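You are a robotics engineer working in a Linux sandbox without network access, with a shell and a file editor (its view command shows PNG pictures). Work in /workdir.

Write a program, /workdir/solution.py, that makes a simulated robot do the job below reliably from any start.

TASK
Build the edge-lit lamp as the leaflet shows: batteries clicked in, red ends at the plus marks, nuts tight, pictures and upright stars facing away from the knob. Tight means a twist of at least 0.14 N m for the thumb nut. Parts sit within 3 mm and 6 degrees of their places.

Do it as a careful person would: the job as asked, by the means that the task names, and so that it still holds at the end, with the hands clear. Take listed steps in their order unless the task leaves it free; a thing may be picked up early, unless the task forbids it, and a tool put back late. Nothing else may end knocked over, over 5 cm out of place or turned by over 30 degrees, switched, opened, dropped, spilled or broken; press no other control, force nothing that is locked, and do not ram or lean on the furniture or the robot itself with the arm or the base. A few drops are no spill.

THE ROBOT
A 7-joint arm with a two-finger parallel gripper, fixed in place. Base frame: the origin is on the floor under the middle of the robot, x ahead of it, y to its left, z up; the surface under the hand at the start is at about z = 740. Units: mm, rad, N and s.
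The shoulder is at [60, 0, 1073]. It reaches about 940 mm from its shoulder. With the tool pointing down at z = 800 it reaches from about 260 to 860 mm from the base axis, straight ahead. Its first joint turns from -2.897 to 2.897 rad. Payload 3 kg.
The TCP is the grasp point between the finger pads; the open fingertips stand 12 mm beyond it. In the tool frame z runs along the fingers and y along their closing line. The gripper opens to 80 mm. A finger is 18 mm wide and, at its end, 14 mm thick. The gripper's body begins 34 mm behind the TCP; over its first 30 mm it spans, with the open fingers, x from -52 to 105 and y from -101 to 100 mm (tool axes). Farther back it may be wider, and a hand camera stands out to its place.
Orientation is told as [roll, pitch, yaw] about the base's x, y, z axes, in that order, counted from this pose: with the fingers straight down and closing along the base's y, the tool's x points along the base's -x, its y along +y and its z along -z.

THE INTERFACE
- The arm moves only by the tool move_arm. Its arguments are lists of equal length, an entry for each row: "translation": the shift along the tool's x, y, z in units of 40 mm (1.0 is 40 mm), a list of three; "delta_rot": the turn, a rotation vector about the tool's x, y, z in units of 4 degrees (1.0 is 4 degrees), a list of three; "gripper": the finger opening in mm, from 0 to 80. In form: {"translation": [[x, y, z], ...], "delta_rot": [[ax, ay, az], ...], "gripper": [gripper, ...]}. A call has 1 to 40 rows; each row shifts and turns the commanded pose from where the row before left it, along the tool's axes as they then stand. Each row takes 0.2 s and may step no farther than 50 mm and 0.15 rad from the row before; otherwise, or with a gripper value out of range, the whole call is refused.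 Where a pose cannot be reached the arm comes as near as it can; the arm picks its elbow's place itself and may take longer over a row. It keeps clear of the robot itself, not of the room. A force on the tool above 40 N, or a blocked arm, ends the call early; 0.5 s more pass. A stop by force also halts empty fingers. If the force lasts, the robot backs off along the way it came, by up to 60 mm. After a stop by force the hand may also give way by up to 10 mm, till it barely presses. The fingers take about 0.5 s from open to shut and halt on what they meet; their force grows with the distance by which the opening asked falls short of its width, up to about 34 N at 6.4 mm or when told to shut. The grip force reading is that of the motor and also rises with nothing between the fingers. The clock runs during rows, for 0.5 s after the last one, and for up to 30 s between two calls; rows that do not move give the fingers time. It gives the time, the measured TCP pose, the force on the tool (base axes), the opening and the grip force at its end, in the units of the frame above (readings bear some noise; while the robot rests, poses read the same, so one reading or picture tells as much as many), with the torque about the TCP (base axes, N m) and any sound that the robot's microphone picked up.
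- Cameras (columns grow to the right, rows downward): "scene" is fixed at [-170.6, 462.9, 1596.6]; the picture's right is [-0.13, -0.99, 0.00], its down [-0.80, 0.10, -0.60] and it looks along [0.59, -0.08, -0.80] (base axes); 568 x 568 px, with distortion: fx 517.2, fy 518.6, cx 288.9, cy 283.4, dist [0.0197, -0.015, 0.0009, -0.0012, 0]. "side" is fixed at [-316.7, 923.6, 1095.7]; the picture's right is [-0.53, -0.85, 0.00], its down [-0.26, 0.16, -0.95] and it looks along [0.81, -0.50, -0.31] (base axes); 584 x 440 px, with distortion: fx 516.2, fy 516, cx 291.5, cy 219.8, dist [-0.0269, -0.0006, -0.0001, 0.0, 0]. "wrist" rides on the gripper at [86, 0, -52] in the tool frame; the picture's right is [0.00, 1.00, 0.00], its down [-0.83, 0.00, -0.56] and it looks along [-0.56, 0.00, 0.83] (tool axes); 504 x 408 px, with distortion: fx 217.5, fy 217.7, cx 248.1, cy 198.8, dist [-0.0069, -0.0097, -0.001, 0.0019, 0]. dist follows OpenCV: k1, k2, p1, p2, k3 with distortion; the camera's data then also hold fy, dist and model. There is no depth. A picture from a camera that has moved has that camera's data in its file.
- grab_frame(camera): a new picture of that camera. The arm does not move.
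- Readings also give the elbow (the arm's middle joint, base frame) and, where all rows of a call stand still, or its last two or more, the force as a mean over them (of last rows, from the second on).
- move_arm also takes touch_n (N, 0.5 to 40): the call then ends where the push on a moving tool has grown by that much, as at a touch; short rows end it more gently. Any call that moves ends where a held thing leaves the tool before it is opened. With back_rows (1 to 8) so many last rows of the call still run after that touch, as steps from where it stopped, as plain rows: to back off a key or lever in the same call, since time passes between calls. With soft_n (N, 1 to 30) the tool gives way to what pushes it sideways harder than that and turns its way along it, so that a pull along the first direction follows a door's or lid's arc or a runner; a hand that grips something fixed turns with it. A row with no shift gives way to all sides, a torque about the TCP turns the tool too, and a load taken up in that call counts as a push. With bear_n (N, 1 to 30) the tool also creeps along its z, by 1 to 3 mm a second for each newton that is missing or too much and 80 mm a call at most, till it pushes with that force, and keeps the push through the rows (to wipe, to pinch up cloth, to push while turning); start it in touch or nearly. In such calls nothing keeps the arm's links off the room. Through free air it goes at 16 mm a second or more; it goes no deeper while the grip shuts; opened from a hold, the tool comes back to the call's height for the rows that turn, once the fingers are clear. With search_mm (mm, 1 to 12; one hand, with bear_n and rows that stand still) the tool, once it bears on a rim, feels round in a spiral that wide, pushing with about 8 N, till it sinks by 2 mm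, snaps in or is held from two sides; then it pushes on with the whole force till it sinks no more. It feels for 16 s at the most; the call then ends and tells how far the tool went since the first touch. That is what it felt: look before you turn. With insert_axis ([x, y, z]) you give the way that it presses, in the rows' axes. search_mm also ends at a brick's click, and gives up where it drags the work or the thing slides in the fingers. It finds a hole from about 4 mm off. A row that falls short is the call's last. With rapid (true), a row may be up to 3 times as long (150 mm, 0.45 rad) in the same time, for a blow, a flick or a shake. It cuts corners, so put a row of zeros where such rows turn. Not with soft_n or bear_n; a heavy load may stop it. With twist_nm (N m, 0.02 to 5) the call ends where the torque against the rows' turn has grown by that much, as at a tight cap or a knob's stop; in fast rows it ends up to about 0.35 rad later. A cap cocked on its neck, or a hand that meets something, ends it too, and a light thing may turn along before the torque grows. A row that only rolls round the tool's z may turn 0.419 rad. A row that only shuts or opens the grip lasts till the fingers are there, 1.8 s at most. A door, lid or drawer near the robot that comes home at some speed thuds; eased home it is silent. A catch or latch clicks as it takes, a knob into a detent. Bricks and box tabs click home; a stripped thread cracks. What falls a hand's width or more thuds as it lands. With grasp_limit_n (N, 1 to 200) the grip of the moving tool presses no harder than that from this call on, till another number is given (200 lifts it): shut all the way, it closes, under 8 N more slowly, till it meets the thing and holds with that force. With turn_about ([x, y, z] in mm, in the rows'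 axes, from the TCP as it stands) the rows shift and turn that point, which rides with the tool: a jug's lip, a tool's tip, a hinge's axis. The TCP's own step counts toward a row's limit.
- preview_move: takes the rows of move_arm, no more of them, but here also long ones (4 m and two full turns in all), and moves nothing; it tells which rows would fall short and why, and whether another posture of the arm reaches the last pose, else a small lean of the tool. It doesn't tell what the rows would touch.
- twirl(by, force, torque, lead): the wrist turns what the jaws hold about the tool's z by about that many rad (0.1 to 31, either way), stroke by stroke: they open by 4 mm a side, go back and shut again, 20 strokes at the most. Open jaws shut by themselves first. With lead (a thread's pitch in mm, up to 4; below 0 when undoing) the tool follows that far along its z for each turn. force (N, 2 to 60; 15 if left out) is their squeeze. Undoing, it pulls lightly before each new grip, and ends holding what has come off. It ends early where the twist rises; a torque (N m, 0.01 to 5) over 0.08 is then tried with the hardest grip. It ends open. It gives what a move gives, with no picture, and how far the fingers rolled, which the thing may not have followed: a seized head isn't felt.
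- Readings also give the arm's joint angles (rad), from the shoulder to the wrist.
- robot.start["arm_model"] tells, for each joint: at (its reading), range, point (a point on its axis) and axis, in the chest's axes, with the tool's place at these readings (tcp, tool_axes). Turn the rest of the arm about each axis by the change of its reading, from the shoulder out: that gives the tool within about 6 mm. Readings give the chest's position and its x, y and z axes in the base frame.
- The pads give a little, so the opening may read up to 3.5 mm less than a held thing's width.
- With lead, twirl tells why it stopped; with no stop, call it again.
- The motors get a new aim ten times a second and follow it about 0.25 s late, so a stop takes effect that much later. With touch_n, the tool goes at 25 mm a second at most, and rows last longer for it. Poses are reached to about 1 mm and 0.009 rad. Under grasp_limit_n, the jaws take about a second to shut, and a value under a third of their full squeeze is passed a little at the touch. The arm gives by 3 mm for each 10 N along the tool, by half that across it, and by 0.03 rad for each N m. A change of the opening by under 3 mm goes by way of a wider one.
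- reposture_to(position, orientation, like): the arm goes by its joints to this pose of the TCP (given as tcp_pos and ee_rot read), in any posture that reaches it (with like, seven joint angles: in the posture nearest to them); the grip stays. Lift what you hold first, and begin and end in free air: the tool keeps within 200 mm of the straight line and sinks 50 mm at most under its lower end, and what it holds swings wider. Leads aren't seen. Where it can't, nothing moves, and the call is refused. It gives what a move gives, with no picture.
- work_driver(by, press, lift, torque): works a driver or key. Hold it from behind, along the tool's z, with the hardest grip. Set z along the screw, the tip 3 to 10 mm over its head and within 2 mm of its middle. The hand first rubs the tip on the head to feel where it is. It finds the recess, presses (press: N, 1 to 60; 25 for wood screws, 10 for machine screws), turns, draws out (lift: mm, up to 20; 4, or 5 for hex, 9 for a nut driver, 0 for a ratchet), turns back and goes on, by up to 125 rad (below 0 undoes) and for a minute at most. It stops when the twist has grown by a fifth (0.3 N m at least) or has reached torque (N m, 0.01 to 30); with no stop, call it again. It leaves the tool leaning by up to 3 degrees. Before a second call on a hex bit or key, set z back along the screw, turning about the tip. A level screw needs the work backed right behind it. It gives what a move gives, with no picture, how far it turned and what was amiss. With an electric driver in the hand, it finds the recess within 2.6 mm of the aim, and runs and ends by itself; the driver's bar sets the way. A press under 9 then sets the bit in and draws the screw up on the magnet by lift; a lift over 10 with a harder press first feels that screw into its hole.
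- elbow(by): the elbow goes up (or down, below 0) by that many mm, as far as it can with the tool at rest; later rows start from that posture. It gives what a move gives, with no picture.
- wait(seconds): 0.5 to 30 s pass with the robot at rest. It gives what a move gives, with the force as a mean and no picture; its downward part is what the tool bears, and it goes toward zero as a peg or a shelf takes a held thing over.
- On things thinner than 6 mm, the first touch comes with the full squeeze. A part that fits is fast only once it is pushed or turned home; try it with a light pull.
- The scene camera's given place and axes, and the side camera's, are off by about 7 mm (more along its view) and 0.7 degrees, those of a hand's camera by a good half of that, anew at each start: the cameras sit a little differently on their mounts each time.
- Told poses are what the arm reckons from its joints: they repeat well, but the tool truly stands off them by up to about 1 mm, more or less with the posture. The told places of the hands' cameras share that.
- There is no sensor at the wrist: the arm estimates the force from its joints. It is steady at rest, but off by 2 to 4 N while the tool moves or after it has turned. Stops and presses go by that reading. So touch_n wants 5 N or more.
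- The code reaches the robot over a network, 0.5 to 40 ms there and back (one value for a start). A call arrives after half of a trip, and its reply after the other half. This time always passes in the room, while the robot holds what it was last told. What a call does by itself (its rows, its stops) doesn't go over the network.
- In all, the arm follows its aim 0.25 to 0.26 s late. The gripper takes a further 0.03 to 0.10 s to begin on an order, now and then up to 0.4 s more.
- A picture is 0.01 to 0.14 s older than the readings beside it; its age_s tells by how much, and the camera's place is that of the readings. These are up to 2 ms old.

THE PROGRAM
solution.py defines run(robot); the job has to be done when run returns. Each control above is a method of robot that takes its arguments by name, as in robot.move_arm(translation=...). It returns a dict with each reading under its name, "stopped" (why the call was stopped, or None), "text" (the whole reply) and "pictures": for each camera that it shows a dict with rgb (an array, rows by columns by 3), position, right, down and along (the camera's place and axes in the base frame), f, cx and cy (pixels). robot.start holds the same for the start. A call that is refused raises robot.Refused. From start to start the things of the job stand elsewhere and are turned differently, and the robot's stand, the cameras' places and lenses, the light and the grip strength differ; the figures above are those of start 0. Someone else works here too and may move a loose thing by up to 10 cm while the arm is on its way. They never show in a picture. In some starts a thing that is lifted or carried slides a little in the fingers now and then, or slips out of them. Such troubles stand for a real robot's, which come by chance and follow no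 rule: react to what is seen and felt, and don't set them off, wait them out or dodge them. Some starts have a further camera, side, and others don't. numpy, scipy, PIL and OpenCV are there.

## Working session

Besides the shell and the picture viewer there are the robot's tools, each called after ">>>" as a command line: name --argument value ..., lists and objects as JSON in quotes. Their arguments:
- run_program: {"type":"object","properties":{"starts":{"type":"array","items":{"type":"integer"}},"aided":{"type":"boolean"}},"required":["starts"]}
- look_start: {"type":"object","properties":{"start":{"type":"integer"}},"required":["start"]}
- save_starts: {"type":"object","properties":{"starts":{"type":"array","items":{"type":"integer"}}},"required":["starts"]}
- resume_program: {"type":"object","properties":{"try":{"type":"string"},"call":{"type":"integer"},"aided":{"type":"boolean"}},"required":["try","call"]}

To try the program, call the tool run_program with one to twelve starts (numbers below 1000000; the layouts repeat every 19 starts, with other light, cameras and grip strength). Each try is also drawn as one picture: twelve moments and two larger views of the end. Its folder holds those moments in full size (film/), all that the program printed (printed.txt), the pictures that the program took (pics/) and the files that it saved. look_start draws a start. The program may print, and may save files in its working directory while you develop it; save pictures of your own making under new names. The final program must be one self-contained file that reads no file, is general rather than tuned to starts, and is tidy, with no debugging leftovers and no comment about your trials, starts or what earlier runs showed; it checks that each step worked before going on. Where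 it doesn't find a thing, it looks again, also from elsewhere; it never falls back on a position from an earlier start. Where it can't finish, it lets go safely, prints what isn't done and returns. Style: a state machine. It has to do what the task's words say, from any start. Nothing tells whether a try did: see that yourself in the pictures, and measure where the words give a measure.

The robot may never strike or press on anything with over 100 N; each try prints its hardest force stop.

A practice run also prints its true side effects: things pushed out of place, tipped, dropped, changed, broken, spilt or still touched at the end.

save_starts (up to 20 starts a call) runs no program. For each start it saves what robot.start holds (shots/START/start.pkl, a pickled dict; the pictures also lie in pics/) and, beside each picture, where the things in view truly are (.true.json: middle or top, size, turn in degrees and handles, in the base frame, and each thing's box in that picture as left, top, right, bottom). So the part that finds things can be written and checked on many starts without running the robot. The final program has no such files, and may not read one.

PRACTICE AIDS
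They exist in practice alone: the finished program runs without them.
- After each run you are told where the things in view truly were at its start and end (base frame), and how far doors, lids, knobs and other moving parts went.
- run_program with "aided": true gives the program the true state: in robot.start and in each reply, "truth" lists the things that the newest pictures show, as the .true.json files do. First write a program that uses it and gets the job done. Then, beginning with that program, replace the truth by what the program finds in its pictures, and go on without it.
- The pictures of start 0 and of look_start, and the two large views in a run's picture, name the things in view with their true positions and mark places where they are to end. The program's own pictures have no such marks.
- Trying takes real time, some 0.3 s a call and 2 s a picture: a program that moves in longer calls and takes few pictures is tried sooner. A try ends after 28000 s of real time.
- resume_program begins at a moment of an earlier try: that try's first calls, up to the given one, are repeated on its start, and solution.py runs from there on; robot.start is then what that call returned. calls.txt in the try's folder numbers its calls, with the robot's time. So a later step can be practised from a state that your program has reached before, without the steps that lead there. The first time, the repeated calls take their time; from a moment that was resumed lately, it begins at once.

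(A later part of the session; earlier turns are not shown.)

```bash
cd /workdir; wc -l src/*.py; cat src/k_handler.py
```

```text
   102 src/a_geometry.py
   103 src/b_solids.py
   103 src/c_parts.py
   203 src/d_view.py
   146 src/e_arm.py
   215 src/f_finder.py
   228 src/g_kinds.py
   158 src/h_bench.py
   144 src/i_worker.py
   228 src/j_planner.py
   312 src/k_handler.py
   421 src/l_job.py
  2363 total


# ---------------------------------------------------------------------------- handling parts

STANDING = np.array([5, 5, 0.3, 0.001, 0.001, 0.04])
FIRMLY_HELD = np.array([2.0, 0.25, 0.6, 0.004, 0.01, 0.004])
SLID = np.array([6.0, 0.25, 6.0, 0.004, 0.2, 0.004])
SEATED = np.array([0.6, 0.6, 4.0, 0.01, 0.04, 0.005])
SEAT_TOLERANCE = 1.8
BACKLASH = 0.6
THREAD_LENGTH, THREAD_PITCH = 4.7, 0.8
THREAD_ANGLE = 2 * math.pi * THREAD_LENGTH / THREAD_PITCH
# Twists to ask for, call by call; the later ones suit a weak grip.
NUT_TORQUES = (0.19,) * 6 + (0.165, 0.145)
TWIRL_ANGLE = 10.4
NUT_GRIP_HEIGHT = 15.0


def size_of(change):
    """One figure for a shift and a turn: the turn counts as the shift that it gives 100 mm out."""
    return norm(change * [1, 1, 1, 100, 100, 100])


class Handler(Worker):
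    """Takes parts up and puts them into their places."""

    def _besides(self, view, *bodies):
        return self.bench.bodies(*bodies) + ([self.held.at(view.tool @ self.held.pose)] if self.held else [])

    def _tracked(self, body, view, sigma, *members):
        """The pose at which a view shows a body, or None."""
        pose, share = track(body, view, self._besides(view, body, *members), sigma)
        note(' seen', body.name, six(body.pose, pose), round(share, 2))
        if share > 0.6 or share > 0.4 and size_of(offset(body.pose, pose)) < 3:
            return flat(*pose[:3, 3], yaw_of(body.pose if body.name == "nut" and len(body.spins) == 1 else pose))
        return None

    def sight(self, body, view):
        """Renews a body's pose, or that of what it stands in; false if the view should show it there but doesn't."""
        bench = self.bench
        if body in (bench.rack, *bench.racked()):
            pose = self._tracked(bench.filled_rack(), view, STANDING, bench.rack, *bench.racked())
            if pose is not None:
                bench.move_rack(raised(pose, bench.table + RACK_FLOOR - pose[2, 3]))
        elif body in (bench.base, *bench.fitted.values()):
            if self.held and extent(bench.lamp(), view, self._besides(view, bench.lamp())) < 2 * LEAST_EXTENT:
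                return True
            pose = self._tracked(bench.lamp(), view, STANDING)
            if pose is not None:
                bench.move_lamp(pose)
        else:
            pose = self._tracked(body, view, RESTING)
            if pose is not None:
                body.pose = pose
            if body.postures and body.name in bench.upset:
                twin, share, _ = recognise(body, view, bench.bodies(body), True)
                note(' posture', [p.solids for p in body.postures].index(twin.solids), round(share, 2), six(body.pose, twin.pose))
                if share > 0.6 and not twin.lies_like(body):
                    bench.remove(body)
                    bench.loose.append(twin)
                    return False
        return pose is not None

    def look_at_lamp(self):
        """Finds the lamp anew from above, and gives the picture."""
        bench = self.bench
        for side, distance in ((0.0, 230.0), (0.9, 300.0), (-0.9, 300.0)):
            lamp = bench.lamp()
            view = self.view_of(lamp.pose[:3, 3] + 30 * UP, side, distance)
            if self.sight(bench.base, view):
                return view
            look = BASE_LOOK if lamp is bench.base else DECK_LOOK
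            for found in bench.search(lamp, look, lamp.pose[2, 3], [view], near=lamp.pose[:3, 3]):
                bench.move_lamp(found.pose)
                return view
        raise Setback("the lamp was not found")

    def look_at_rack(self):
        """Finds the rack anew from above, and gives the picture."""
        bench = self.bench
        for side in (0.0, 0.9, -0.9):
            view = self.view_of(bench.rack.pose[:3, 3] + 50 * UP, side, 300.0)
            if self.sight(bench.rack, view) or bench.find_rack([view]):
                return view
        raise Setback("the rack was not found")

    def lean_of(self, part, view):
        """How a view shows a part to stand off its pose; None if it doesn't show the part there."""
        others = self.bench.bodies(part)
        fits = [(*measure(part.at(part.pose @ lean), [view], others, SEATED, (4, 2))[:2], lean) for lean in part.leans]
        pose, share, lean = max(fits, key=lambda fit: fit[1] - 0.3 * abs(offset(part.pose, fit[0])[3]))
        note(' SEATED', part.name, six(part.pose, pose), round(share, 2), when=share < 0.7 and part.name != 'nut' or 'pane' in part.name.split() or part is self.bench.fitted.get(max(self.bench.fitted, default=0)))
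        if share > (0.25 if part.name == "nut" else 0.5) and abs((pose - part.pose @ lean)[2, 3]) < 4.5:
            return inv(part.pose) @ pose
        return None

    def sight_held(self, view, suspect):
        """Measures how the part sits in the fingers. It may have slid; where that is suspected, less proof will do."""
        held, others = self.held.at(view.tool @ self.held.pose), self.bench.bodies()
        pose, share, _ = measure(held, [view], others, FIRMLY_HELD, (6, 3, 2), view.tool)
        note(' held', six(view.tool, pose @ inv(self.held.pose)), round(share, 2))
        if held.name.endswith("pane"):
            pose = pose if share > 0.6 else held.pose
        elif held.name == "star panel":
            slid = slide_of_sheet(view, held, 1.5 if suspect else 6)
            pose = pose if slid is None else slid
        elif share < 0.85:
            slid, slid_share, _ = measure(held, [view], others, SLID, (16, 10, 6, 3, 2), view.tool)
            note(' slid', six(view.tool, slid @ inv(self.held.pose)), round(slid_share, 2))
            margin = 0.05 if suspect else 0.25 if held.name in RACK_SLOTS else 0.12
            pose = slid if slid_share > max(0.6 if suspect else 0.72, share + margin) else pose
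        self.held.pose = inv(view.tool) @ pose

    def approach(self, body, grip, opening, height):
        """Has a close look at a body, and brings the fingers to a height over their place; gives that place."""
        bench, tool = self.bench, body.pose @ grip.pick
        tops = [apply(part.pose, part.corners)[:, 2].max() for part in bench.racked() if body in (bench.rack, *bench.racked())]
        hover = raised(tool, max(HOVER, max(tops, default=0) + 20 - tool[2, 3]))
        self.travel(hover)
        if not self.sight(body, self.picture()):
            raise Setback(f"the {body.name} is not where it was")
        tool, self.arm.opening = body.pose @ grip.pick, opening
        self.go(raised(tool, hover[2, 3] - tool[2, 3]), raised(tool, height), speed=SAFE_DESCENT, rest=1)
        return tool

    def come_down(self, body, grip, opening):
        """Brings the open fingers down to their place at a body; gives that place."""
        arm, tool = self.arm, self.approach(body, grip, opening, 22)
        arm.feel(-19 * UP, speed=18)
        arm.feel((tool[2, 3] - arm.aim[2, 3]) * UP, speed=6)
        if arm.pose[2, 3] > tool[2, 3] + 4:
            raise Setback(f"the fingers met something on the way down to the {body.name}")
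        return tool

    def grasp(self, plan):
        tool = self.come_down(plan.part, plan.grip, plan.opening)
        self.arm.grip(0)
        if self.arm.stopped:
            self.go(raised(self.arm.aim, 0.8))
            self.arm.grip(0)
        if not max(1.5, plan.grip.width - 4) < self.arm.gap < plan.grip.width + 2:
            raise Setback(f"the {plan.part.name} was not gripped")
        return tool

    def take(self, plan):
        arm, tool = self.arm, self.grasp(plan)
        self.held = plan.part.at(shift(*offset(arm.pose, tool)[:3] * [1, 0, 1]) @ inv(plan.grip.hold))
        self.held_gap = arm.gap
        self.bench.remove(plan.part)
        self.go(raised(arm.aim, 35), speed=40)

    def slide_base(self, plan, way):
        self.grasp(plan)
        hold = inv(self.bench.base.pose) @ self.arm.aim
        self.go(*[pose @ hold for pose in way[1:]], speed=30, rest=1)
        self.bench.move_lamp(way[-1])
        self.let_go()

    def push(self, body, grips, distance):
        """Pushes a body along its own y with the sides of the fingers; gives the pose that it should then have."""
        grip = best_push(self.bench, body, grips)
        if grip is None:
            raise Setback(f"the {body.name} can't be pushed")
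        self.come_down(body, grip, grip.width)
        way = body.pose[:3, 1] * np.sign(distance)
        free = self._free_way(way) if body is self.bench.rack else 0
        self.go(shift(*way * (free + abs(distance))) @ self.arm.aim, speed=25, rest=1)
        self.go(shift(*3 * UP - 3 * way) @ self.arm.aim, raised(self.arm.aim, 40), speed=50)
        return shift(*way * abs(distance)) @ body.pose

    def _free_way(self, way):
        """How far the fingers can go before they meet the rack or what stands in it."""
        rack, hand = self.bench.filled_rack(), apply(self.arm.pose, fingers(round(self.arm.gap)).points)
        return next((step for step in range(1, 25) if rack.distance(hand + step * way) < 0.5), 25)

    def press(self, part, lean=np.eye(4), effort=0):
        """Presses on a fitted part's top and draws it upright; gives how far it stood proud, or None."""
        top = top_of(part)
        aside = (apply(lean, top) - top) * [0, 1, 0]
        grip = best_push(self.bench, part, presses(*top + aside))
        if grip is None:
            return None
        arm, tool = self.arm, self.approach(part, grip, 0.0, 14)
        arm.feel(-(16 + PRESS_HOVER) * UP, touch_n=22 if part.name == "battery" else 10 + 6 * effort)
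        if arm.pose[2, 3] < tool[2, 3] - PRESS_HOVER - 1.2:
            arm.feel(-3 * UP)
        proud = arm.pose[2, 3] - tool[2, 3] + PRESS_HOVER
        if aside.any() and (proud > SEAT_TOLERANCE or part.name.endswith("pane")):
            depth, stroke = (4.0, 1.0) if part.name.endswith("pane") else (1.5, 1 + 0.25 * effort)
            bearing = raised(tool, proud - PRESS_HOVER - depth)
            self.go(bearing, shift(*part.pose[:3, :3] @ aside * -stroke) @ bearing, speed=8, rest=1)
        self.go(raised(arm.aim, 4), raised(arm.aim, 30), speed=50)
        return proud

    def _tool_for(self, seat):
        return self.bench.base.pose @ seat @ inv(self.held.pose)

    def _level(self, seat):
        """Stands the held pane on the deck beside its slot, which undoes a droop and tells how far it has slid."""
        arm, standing = self.arm, raised(self._tool_for(shift(y=-7) @ seat), self.held.depth)
        self.go(raised(standing, 9), speed=40)
        if arm.feel(-16 * UP, touch_n=14) and arm.pose[2, 3] < standing[2, 3] - 4:
            raise Setback(f"the deck was not felt under the {self.held.name}")
        note(' level', round(arm.pose[2, 3] - standing[2, 3], 1))
        self.held.pose = inv(raised(standing, arm.pose[2, 3] - standing[2, 3])) @ standing @ self.held.pose
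        self.go(raised(arm.aim, 6), speed=40)

    def align(self, seat, suspect):
        """Brings the held part over its seat in the lamp, by what the camera shows of both."""
        height = self.held.depth + 9
        self.travel(raised(self._tool_for(seat), height))
        for look in range(3):
            view = self.picture()
            if not self.sight(self.bench.base, view):
                raise Setback("the lamp is not where it was")
            if look == 0 and self.held.name.endswith("pane"):
                self._level(seat)
            else:
                self.sight_held(view, suspect and look == 0)
            hover = raised(self._tool_for(seat), height)
            if size_of(offset(self.arm.aim, hover)) < 2.5:
                return
            self.go(hover, rest=1, speed=50)

    def off_centre(self):
        """Whether the held nut has slid so far that the wrist would not turn it about its own axis."""
        bottom, top = apply(self.held.pose, lattice(0, 0, (0, 14)))
        note(' centre', bottom, top)
        return max(norm(bottom[:2]), norm(top[:2])) > 1.8 or bottom[2] > NUT_GRIP_HEIGHT + 2.5

    def _end_first(self, seat, wider):
        """Tool poses that sway the held part's far end into its opening, and then its near end."""
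        part, tool = self.held, inv(self.held.pose)
        lead = max(part.ends, key=lambda end: norm(end - tool[:3, 3]))
        along, length = unit(lead), 2 * norm(lead)
        across, swing = np.cross(UP, along), 1.6 + 0.008 * tool[2, 3] + wider
        slide = 0.0 if part.name == "deck" else 1 + 0.005 * tool[2, 3]

        def pose(height, tilt, inward, aside=0.0, veer=0.0):
            spot = lead + (part.depth + height) * UP - inward * slide * along + aside * across
            return (self.bench.base.pose @ seat @ shift(*spot) @ turn(*(tilt * across + veer * UP) / length)
                    @ shift(*-lead) @ tool)

        sway = swing * np.array([1, 1, 0, -1, -1, 0] * 4)
        return ([pose(height, 5, 2) for height in (8, 8, 6, 4, 2.5, 2.5)]
                + [pose(height, 5, 2, aside=aside) for height, aside in zip(np.linspace(2.5, -3.5, len(sway)), sway)]
                + [pose(-3.5, 5, -0.8)] * 2
                + [pose(-3.5, tilt, -0.8, veer=veer) for tilt, veer in zip(np.linspace(5, 0, len(sway)), sway)]
                + [pose(-3.5, 0, 0)] * 2)

    def _circling(self, seat):
        """Tool poses that circle the held nut down onto its stud."""
        tool, heights = self._tool_for(seat), self.held.depth + np.linspace(2, -2.5, 24)
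        return [shift(1.3 * math.cos(k), 1.3 * math.sin(k), height) @ tool for k, height in enumerate(heights)] + [
            raised(tool, heights[-1])]

    def click_in(self, seat):
        """Presses the held battery into its clip; false if it didn't click."""
        self.go(raised(self._tool_for(seat), self.held.depth + 5), speed=40, rest=1)
        self.arm.feel(-(self.held.depth + 9) * UP, touch_n=24)
        note(' short', round(self.arm.pose[2, 3] - self._tool_for(seat)[2, 3], 1), self.arm.heard)
        return "snap" in self.arm.heard

    def lower(self, seat, wider):
        """Lowers the held part into its seat, or a nut to where its thread begins; gives how far short it stopped."""
        arm, name = self.arm, self.held.name
        self.go(*(self._circling(seat) if name == "nut" else self._end_first(seat, wider)), speed=40)
        note(' entered', six(arm.aim, arm.pose))
        bottom = self._tool_for(seat)[2, 3] + (THREAD_LENGTH if name == "nut" else 0)
        for _ in range(2):
            arm.feel((bottom - 2.5 - arm.aim[2, 3]) * UP)
            note(' short', round(arm.pose[2, 3] - bottom, 1))
            if arm.pose[2, 3] < bottom + SEAT_TOLERANCE:
                break
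        return arm.pose[2, 3] - bottom

    def tighten(self, nut):
        """Turns the nut between the fingers until its twist holds; gives the angle that this took.

        The tool can creep up or down as it twirls, so it is set back to the nut's height now and then.
        """
        arm, rolled, self.held = self.arm, 0.0, None
        for torque in NUT_TORQUES:
            rolled += arm.twirl(by=TWIRL_ANGLE, force=60, torque=torque, lead=THREAD_PITCH * (rolled < THREAD_ANGLE))
            if "torque asked" in str(arm.stopped):
                arm.grip(0)
                self.go(arm.aim @ turn(z=0.3), rest=1)
                return rolled
            if arm.gap < 15:
                break
            self.go(raised(arm.aim, nut.pose[2, 3] + NUT_GRIP_HEIGHT + 1.5 - arm.aim[2, 3]), speed=20)
        raise Setback("the nut did not get tight")

    def put_down(self, goal):
        """Sets the held part down outside the lamp."""
        part = self.held
        self.travel(raised(goal @ inv(part.pose), 35))
        self.go(raised(self.arm.aim, -5 if part.name in RACK_SLOTS else -22), speed=40)
        self.arm.feel(((goal @ inv(part.pose) - self.arm.aim)[2, 3] - 3) * UP, speed=12, touch_n=6)
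        self.let_go()
        self.bench.loose.append(part.settled(goal))

    def let_go(self, over=0.0):
        """Opens the fingers as far as there is room, or wide once lifted over a neighbour, and draws them off."""
        arm, cloud = self.arm, self.bench.cloud(self.bench.base if self.held is None else None)
        way = unit(UP + (arm.pose @ self.held.pose)[:3, 2]) if self.held else UP
        if over:
            self.go(raised(arm.aim, (arm.pose - arm.aim)[2, 3] + over + BACKLASH), speed=30, rest=1)
        self.held = None
        arm.grip(arm.gap + next((spare for spare in (12, 8)
                                 if over or self.bench.room(raised(arm.pose, 3), arm.gap + spare, cloud)[0] > 1), 5))
        self.go(shift(*30 * way) @ arm.aim, speed=50)
```

```bash
cd /workdir; cat src/l_job.py
```

```text
# ---------------------------------------------------------------------------- the job

# Rounds of pictures: the distance from the shoulder, and bearings from where the fixed camera looks.
SURVEY_ROUNDS = ((600, (-0.33, 0.1, 0.53)), (470, (-0.35, 0.0, 0.35, 0.7)), (730, (-0.25, 0.0, 0.3, 0.7)))
RACK_PULLS = (28, 45, 65, 90, 110, 130, 150)
STEPS_BEFORE_PANELS = len(ROWS) + len(CLIPS)
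# Limits for each of the leaflet's steps.
MOST_SETBACKS, MOST_CHOICES, MOST_STRAIGHTENINGS, MOST_REGRIPS = 12, 30, 4, 10
# Where to aim beside a seat, by the number of times that the part has not gone in.
DITHERS = ((0, 0), (0, 0), (2, 0), (-2, 0), (0, 1.5), (0, -1.5))


class State(Enum):
    SURVEY = auto()
    CHOOSE = auto()
    PLACE_BASE = auto()
    PULL_RACK = auto()
    PULL_DECK = auto()
    RIGHT_PART = auto()
    PICK = auto()
    PARK = auto()
    FIT = auto()
    TIGHTEN = auto()
    VERIFY = auto()
    PRESS = auto()
    STRAIGHTEN = auto()
    REGRIP_NUT = auto()
    RECOVER = auto()
    SEARCH = auto()
    RETURN_RACK = auto()
    FINISH = auto()
    GIVE_UP = auto()


class Job:
    """The state machine. Each state is a method that does its work and names the next state."""

    def __init__(self, robot):
        self.hand, self.refused = Handler(robot), robot.Refused
        self.bench, self.floor = self.hand.bench, None
        self.plan, self.seat, self.sought, self.rack_home = None, None, None, None
        # Steps whose part is in the lamp but may not be home, was felt to be home, or is a nut not yet tight.
        self.doubtful, self.felt, self.slack = set(), set(), set()
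        self.leaning, self.straightened = {}, Counter()
        self.reached, self.setbacks, self.choices, self.misses = 0, 0, 0, 0

    @property
    def step(self):
        """The first of the leaflet's steps that isn't done, or None."""
        undone = {*range(len(STEPS))} - {*self.bench.fitted} | self.doubtful | self.slack
        return min(undone, default=None)

    def run(self, state=State.SURVEY):
        while state:
            try:
                note('STATE', state.name, state is State.CHOOSE and dump(self) or '')
                state = getattr(self, state.name.lower())()
            except (Setback, self.refused) as trouble:
                print(f"{state.name}: {trouble}")
                note('SETBACK', trouble)
                self.setbacks += getattr(trouble, "weight", 1)
                if state is State.GIVE_UP:
                    return
                state = State.RECOVER if self.setbacks <= MOST_SETBACKS else State.GIVE_UP

    def survey(self):
        hand, bench, views = self.hand, self.bench, []
        scene = View(hand.arm.picture("scene"))
        middle = hand.chain.bearing(scene.ground(scene.centre, bench.table)[0])
        for distance, bearings in SURVEY_ROUNDS:
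            first = not views
            views += hand.sweep(middle + np.array(bearings), distance)
            if self.floor is None and not self._find_stations(views):
                continue
            bench.find_parts(views, only_missing=not first)
            self.floor = Floor(bench, views)
            note('found', [(p.name, p.pose[:3, 3].round().tolist()) for p in bench.loose], bench.table, six(MOUNT, hand.mount))
            if not any(bench.missing(name) for name in bench.kinds):
                return State.CHOOSE
        if self.floor is None:
            raise Setback("the base and the rack were not both found")
        if self.step not in (None, *bench.fitted) and not bench.named(STEPS[self.step][0]):
            raise DeadEnd(f"no {STEPS[self.step][0]} was found")
        return State.CHOOSE

    def _find_stations(self, views):
        """Finds the base, the rack and the mat, and calibrates the camera on the base."""
        hand, bench = self.hand, self.bench
        bases = bench.search(bench.base, BASE_LOOK, bench.table + PLATE_HEIGHT, views)
        if not (bases and bench.find_rack(views)):
            return False
        bench.base.pose = bases[0].pose
        hand.calibrate()
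        for view in views:
            view.pose = view.tool @ hand.mount
        bench.find_rack(views)
        self.rack_home = bench.rack.pose
        for mat in bench.search(bench.mat, MAT_LOOK, bench.table, views, least=0.66):
            bench.mat.pose = mat.pose
        return True

    def choose(self):
        bench, step = self.bench, self.step
        if self.leaning:
            return State.STRAIGHTEN
        if step is None:
            return State.RETURN_RACK
        if step > self.reached:
            self.reached, self.setbacks, self.choices, self.misses = step, 0, 0, 0
        self.choices += 1
        if self.choices > MOST_CHOICES:
            return State.GIVE_UP
        self.sought, self.seat = bench.fitted.get(step), None
        if step in self.doubtful:
            return State.PRESS
        if step in self.slack:
            return State.REGRIP_NUT
        name = STEPS[step][0]
        if not bench.named(name):
            bench.upset.add(name)
            return State.SURVEY
        self.sought = max(bench.named(name), key=lambda part: part.better is not None)
        if self.sought.better:
            return State.RIGHT_PART
        if step <= STEPS_BEFORE_PANELS and self.floor.base_margin() < (-10 if bench.fitted else 0):
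            return State.PLACE_BASE
        if self._plan_step():
            return State.PICK
        if self.choices == 1:
            return State.SEARCH
        return State.PULL_DECK if name == "deck" else State.PULL_RACK

    def _plan_step(self):
        """Plans to fit the next part, or else to bring it where it is easier to take; false if neither can be done."""
        bench, (name, seat) = self.bench, STEPS[self.step]
        parts = bench.named(name)
        self.plan = best_plan(bench, parts, [bench.base.pose @ seat @ parts[0].release @ flip for flip in parts[0].flips])
        if self.plan:
            self.seat = inv(bench.base.pose) @ self.plan.goal
            return True
        return name not in (*RACK_SLOTS, "deck") and self._plan_parking(parts)

    def _plan_parking(self, parts, shunned=()):
        """Plans to put one of the parts where it is out of the way and easy to take; false if none can be taken."""
        for most in (1, 6):
            plans = [best_plan(self.bench, [part], self.floor.parking(part, shunned, most), False) for part in parts]
            self.plan, self.seat = min(filter(None, plans), key=lambda plan: plan.cost, default=None), None
            if self.plan:
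                return True
        return False

    def place_base(self):
        bench, self.sought = self.bench, self.bench.base
        small = [part for part in bench.loose if part.look and part.name != "deck"]
        way, blocking = self.floor.base_way(small)
        while blocking:
            note(' base way', six(way[0], way[-1]), [p.name for p in blocking])
            if self._plan_parking(blocking, [bench.base.at(pose) for pose in way]):
                return State.PICK
            small = [part for part in small if part not in blocking]
            way, blocking = self.floor.base_way(small)
        note(' base way', six(way[0], way[-1]), [])
        for leg in (way, way[:len(way) // 2 + 1]):
            plan = best_slide(bench, leg)
            if plan:
                self.hand.slide_base(plan, leg)
                self.hand.look_at_lamp()
                self.choices += 1
                return State.PLACE_BASE if len(leg) < len(way) and self.choices < MOST_CHOICES else State.CHOOSE
        raise DeadEnd("no post of the base can be reached")

    def _helps(self, rack_pose):
        """Whether the next part could be taken with the rack at another pose."""
        now = self.bench.rack.pose
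        self.bench.move_rack(rack_pose)
        possible = self._plan_step()
        self.bench.move_rack(now)
        return possible

    def pull_rack(self):
        bench, rack = self.bench, self.bench.filled_rack()
        pulled = -apply(inv(self.rack_home), rack.pose[:3, 3])[1]
        distance = next((distance for distance in RACK_PULLS if pulled + distance < RACK_PULLS[-1] + 10
                         and self._helps(rack.pose @ shift(y=6 - distance))), None)
        if distance is None or not bench.named("green pane"):
            raise DeadEnd(f"the {STEPS[self.step][0]} can't be reached")
        way = [rack.at(rack.pose @ shift(y=-y)) for y in np.linspace(10, distance + 5, 6)]
        blocking = [body for body in bench.bodies(bench.rack, *bench.racked())
                    if min(moved.distance(apply(body.pose, body.points)) for moved in way) < 2]
        note(' pull', distance, [p.name for p in blocking])
        if blocking:
            if all(body in bench.loose for body in blocking) and self._plan_parking(blocking, way):
                return State.PICK
            raise DeadEnd(f"the {blocking[0].name} is in the rack's way")
        self.sought, self.seat = bench.rack, None
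        bench.move_rack(self.hand.push(bench.rack, BEHIND_GREEN_PANE, -distance))
        self.hand.look_at_rack()
        return State.CHOOSE

    def pull_deck(self):
        deck = self.bench.named("deck")[0]
        if norm((deck.pose - self.bench.battens.pose)[:2, 3]) > 40:
            raise DeadEnd("the deck can't be reached")
        deck.pose = self.hand.push(deck, BEYOND_DECK_SLOT, -35)
        self.bench.find_parts([self.hand.view_of(deck.pose[:3, 3], distance=320.0)])
        note(' deck at', [six(self.bench.battens.pose, d.pose) for d in self.bench.named("deck")])
        return State.CHOOSE

    def right_part(self):
        """Plans to set a toppled part down in a better posture, or else to bring it where there is room for that."""
        bench, part = self.bench, self.sought
        choices = [([goal for spot in spots for goal in part.turned(spot)], True)
                   for spots in self.floor.clearings(part, part.better)]
        choices.append((self.floor.clearings(part, part)[0], False))
        plans = (best_plan(bench, [part], goals, direct, self.floor.clutter(part)) for goals, direct in choices)
        self.plan, self.seat = next(filter(None, plans), None), None
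        note(' right', qi(part), [len(c[0]) for c in choices], bool(self.plan))
        if self.plan is None:
            raise DeadEnd(f"the toppled {part.name} can't be reached")
        return State.PICK

    def pick(self):
        note('STEP', self.step, self.plan.part.name, 'PARK' * (self.seat is None), 'cost', round(self.plan.cost, 1), 'grip', (g := self.plan.grip).hold[:3, 3].round(), g.hold[:3, 2], round(g.hold[0, 0], 1), 'skew', offset(g.hold, g.pick)[3:].round(1))
        self.sought = self.plan.part
        self.hand.take(self.plan)
        self.doubtful &= {*self.bench.fitted}
        return State.PARK if self.seat is None else State.FIT

    def park(self):
        self.hand.put_down(self.plan.goal)
        self.sought = self.bench.loose[-1]
        if self.plan.part.better:
            self.bench.find_parts([self.hand.view_of(self.sought.pose[:3, 3])])
            note(' found', [(qi(p), p.pose[:3, 3].round().tolist(), round(yaw_of(p.pose), 1)) for p in self.bench.named(self.sought.name)])
        return State.CHOOSE

    def fit(self):
        hand, part = self.hand, self.plan.part
        seat = shift(*DITHERS[self.misses % len(DITHERS)]) @ self.seat
        hand.align(seat, suspect=self.misses > 0)
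        if part.name == "nut" and self.choices < MOST_REGRIPS and hand.off_centre():
            return self._put_back()
        self.misses += 1
        if part.name == "battery":
            short = 0.0 if hand.click_in(seat) else math.inf
        else:
            short = hand.lower(seat, wider=0.8 * min(self.misses - 1, 2))
        if short > max(SEAT_TOLERANCE, 0.3 * part.depth):
            raise Setback(f"the {part.name} did not go in")
        if part.name == "nut":
            self._enter(part, doubtful=False)
            return State.TIGHTEN
        hand.let_go(over=part.rise)
        self._enter(part, doubtful=short > SEAT_TOLERANCE)
        return State.VERIFY

    def _put_back(self):
        """Turns the plan into one of setting the held part down where it lay, to be looked at and taken anew."""
        self.plan.goal, self.seat = self.plan.part.pose, None
        self.bench.upset.add(self.plan.part.name)
        return State.PARK

    def _seated(self, part):
        """The part of this step as it lies in its seat, turned the way it was to be let go."""
        seat = STEPS[self.step][1]
        return part.at(self.bench.base.pose @ flat(*seat[:3, 3], yaw_of(self.seat)))

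    def _enter(self, part, doubtful):
        """Notes that the part of this step is in the lamp."""
        step = self.step
        self.bench.fitted[step] = self._seated(part)
        self.felt.discard(step)
        if doubtful:
            self.doubtful.add(step)
        if part.name == "nut":
            self.slack.add(step)

    def tighten(self):
        step = self.step
        self.doubtful.add(step)
        rolled = self.hand.tighten(self.bench.fitted[step])
        note(' rolled', round(rolled, 1))
        self.slack.remove(step)
        if rolled > 0.85 * THREAD_ANGLE:
            self.doubtful.remove(step)
        self.hand.let_go()
        return State.VERIFY

    def verify(self):
        """Looks whether the newest part sits in its place, and whether the others that lie open still do."""
        bench, view = self.bench, self.hand.look_at_lamp()
        newest, deck = next(reversed(bench.fitted)), bench.lamp()
        self.leaning = {}
        for step, part in bench.fitted.items():
            covered = deck is not bench.base and part.pose[2, 3] < deck.pose[2, 3] and not part.name.endswith("pane")
            in_view = not covered and extent(part, view, bench.bodies(part)) >= LEAST_EXTENT
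            lean = self.hand.lean_of(part, view) if in_view else None
            if lean is None and (in_view or step == newest) and step not in self.felt:
                self.doubtful.add(step)
            if lean is not None and part.askew(lean) and self.straightened[step] < MOST_STRAIGHTENINGS:
                self.leaning[step] = lean
        return State.CHOOSE

    def straighten(self):
        step = min(self.leaning)
        self.sought, self.seat = self.bench.fitted[step], None
        self.straightened[step] += 1
        proud = self.hand.press(self.sought, self.leaning.pop(step), self.straightened[step] - 1)
        note(' STRAIGHT', self.sought.name, proud)
        return State.VERIFY

    def press(self):
        """Presses a doubtful part home and feels its height. What stays proud is taken up again."""
        bench, step = self.bench, self.step
        part = bench.fitted[step]
        proud = self.hand.press(part)
        note(' PROUD', part.name, proud)
        if proud is not None and proud < -3:
            bench.remove(part)
            self.doubtful.remove(step)
            self.slack.discard(step)
            raise Setback(f"the {part.name} is not in its place")
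        if proud is None or proud < SEAT_TOLERANCE:
            self.doubtful.remove(step)
            self.felt.add(step)
            return State.CHOOSE
        if part.name == "nut":
            self.slack.add(step)
            return State.REGRIP_NUT
        if part.name.endswith("bar") and self.straightened[step] < MOST_STRAIGHTENINGS:
            middle = bench.base.pose[:3, 3] + ROWS["pink"] * bench.base.pose[:3, 1]
            outward = sorted(part.leans[1:], key=lambda lean: -norm(apply(part.pose @ lean, 18 * UP) - middle))
            self.leaning[step] = outward[self.straightened[step] % 2]
            return State.STRAIGHTEN
        seat = STEPS[step][1]
        self.seat = seat @ part.release @ inv(bench.base.pose @ seat) @ part.pose
        self.plan = best_plan(bench, [part], [part.pose])
        if self.plan is None:
            raise Setback(f"the {part.name} does not sit in its place")
        self.plan.grip = self.plan.grip.higher(proud)
        return State.PICK

    def regrip_nut(self):
        bench, step = self.bench, self.step
        nut = bench.fitted[step]
        plan = best_plan(bench, [nut], [nut.pose])
        if plan is None:
            raise DeadEnd("the nut can't be reached")
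        self.doubtful.add(step)
        self.hand.grasp(plan)
        return State.TIGHTEN

    def recover(self):
        hand = self.hand
        if not hand.held:
            hand.let_go()
            return State.SURVEY if self.floor is None else State.SEARCH
        hand.go(raised(hand.arm.aim, hand.held.depth + 10), speed=40)
        if self.seat is None:
            return State.PARK
        if self.setbacks % 3 == 0 and hand.held.name not in RACK_SLOTS:
            return self._put_back()
        hand.look_at_lamp()
        return State.FIT

    def search(self):
        """Looks for the thing last gone for: where it lay and, if it was lost on the way, where it was to go."""
        hand, bench, thing = self.hand, self.bench, self.sought
        lost = thing is not None and thing.name in bench.kinds and bench.missing(thing.name)
        if lost:
            bench.upset.add(thing.name)
        if thing in (None, bench.base, *bench.fitted.values()) or self.step in bench.fitted:
            hand.look_at_lamp()
        elif thing is bench.rack or thing.name in RACK_SLOTS:
            view = hand.look_at_rack()
            if lost and hand.lean_of(thing.at(bench.slot(thing.name)), view) is not None:
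                bench.loose.append(thing.at(bench.slot(thing.name)))
        elif not lost and thing not in bench.loose:
            return State.CHOOSE
        elif self.setbacks % 4 == 3 and thing.better is None:
            bench.remove(thing)
            return State.SURVEY
        else:
            bench.upset |= {thing.name} if self.setbacks > 1 else set()
            bench.find_parts([hand.view_of(thing.pose[:3, 3], (0.0, 0.0, 0.9, -0.9)[self.setbacks % 4])])
            note(' found', [(qi(p), p.pose[:3, 3].round().tolist(), round(yaw_of(p.pose), 1)) for p in bench.named(thing.name)])
        if lost and bench.missing(thing.name):
            view = hand.look_at_lamp()
            if self.seat is not None and hand.lean_of(self._seated(thing), view) is not None:
                self._enter(thing, doubtful=True)
            bench.find_parts([view], only_missing=True)
        return State.CHOOSE

    def return_rack(self):
        bench = self.bench
        distance = -apply(inv(self.rack_home), bench.rack.pose[:3, 3])[1]
        if distance < 35:
            return State.FINISH
        self.sought = bench.rack
        bench.move_rack(self.hand.push(bench.rack, BEFORE_RACK_STEP, distance))
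        self.hand.look_at_rack()
        return State.RETURN_RACK

    def finish(self):
        self.hand.stand_clear()
        print("The lamp is built.")

    def give_up(self):
        first = len(STEPS) if self.step is None else self.step
        print("Not done:", ", ".join(name for name, _ in STEPS[first:]) or "putting the rack back")
        if self.hand.held:
            self.hand.put_down(self.plan.part.pose)
        else:
            self.hand.let_go()
        self.hand.stand_clear()


def run(robot):
    Job(robot).run()
```

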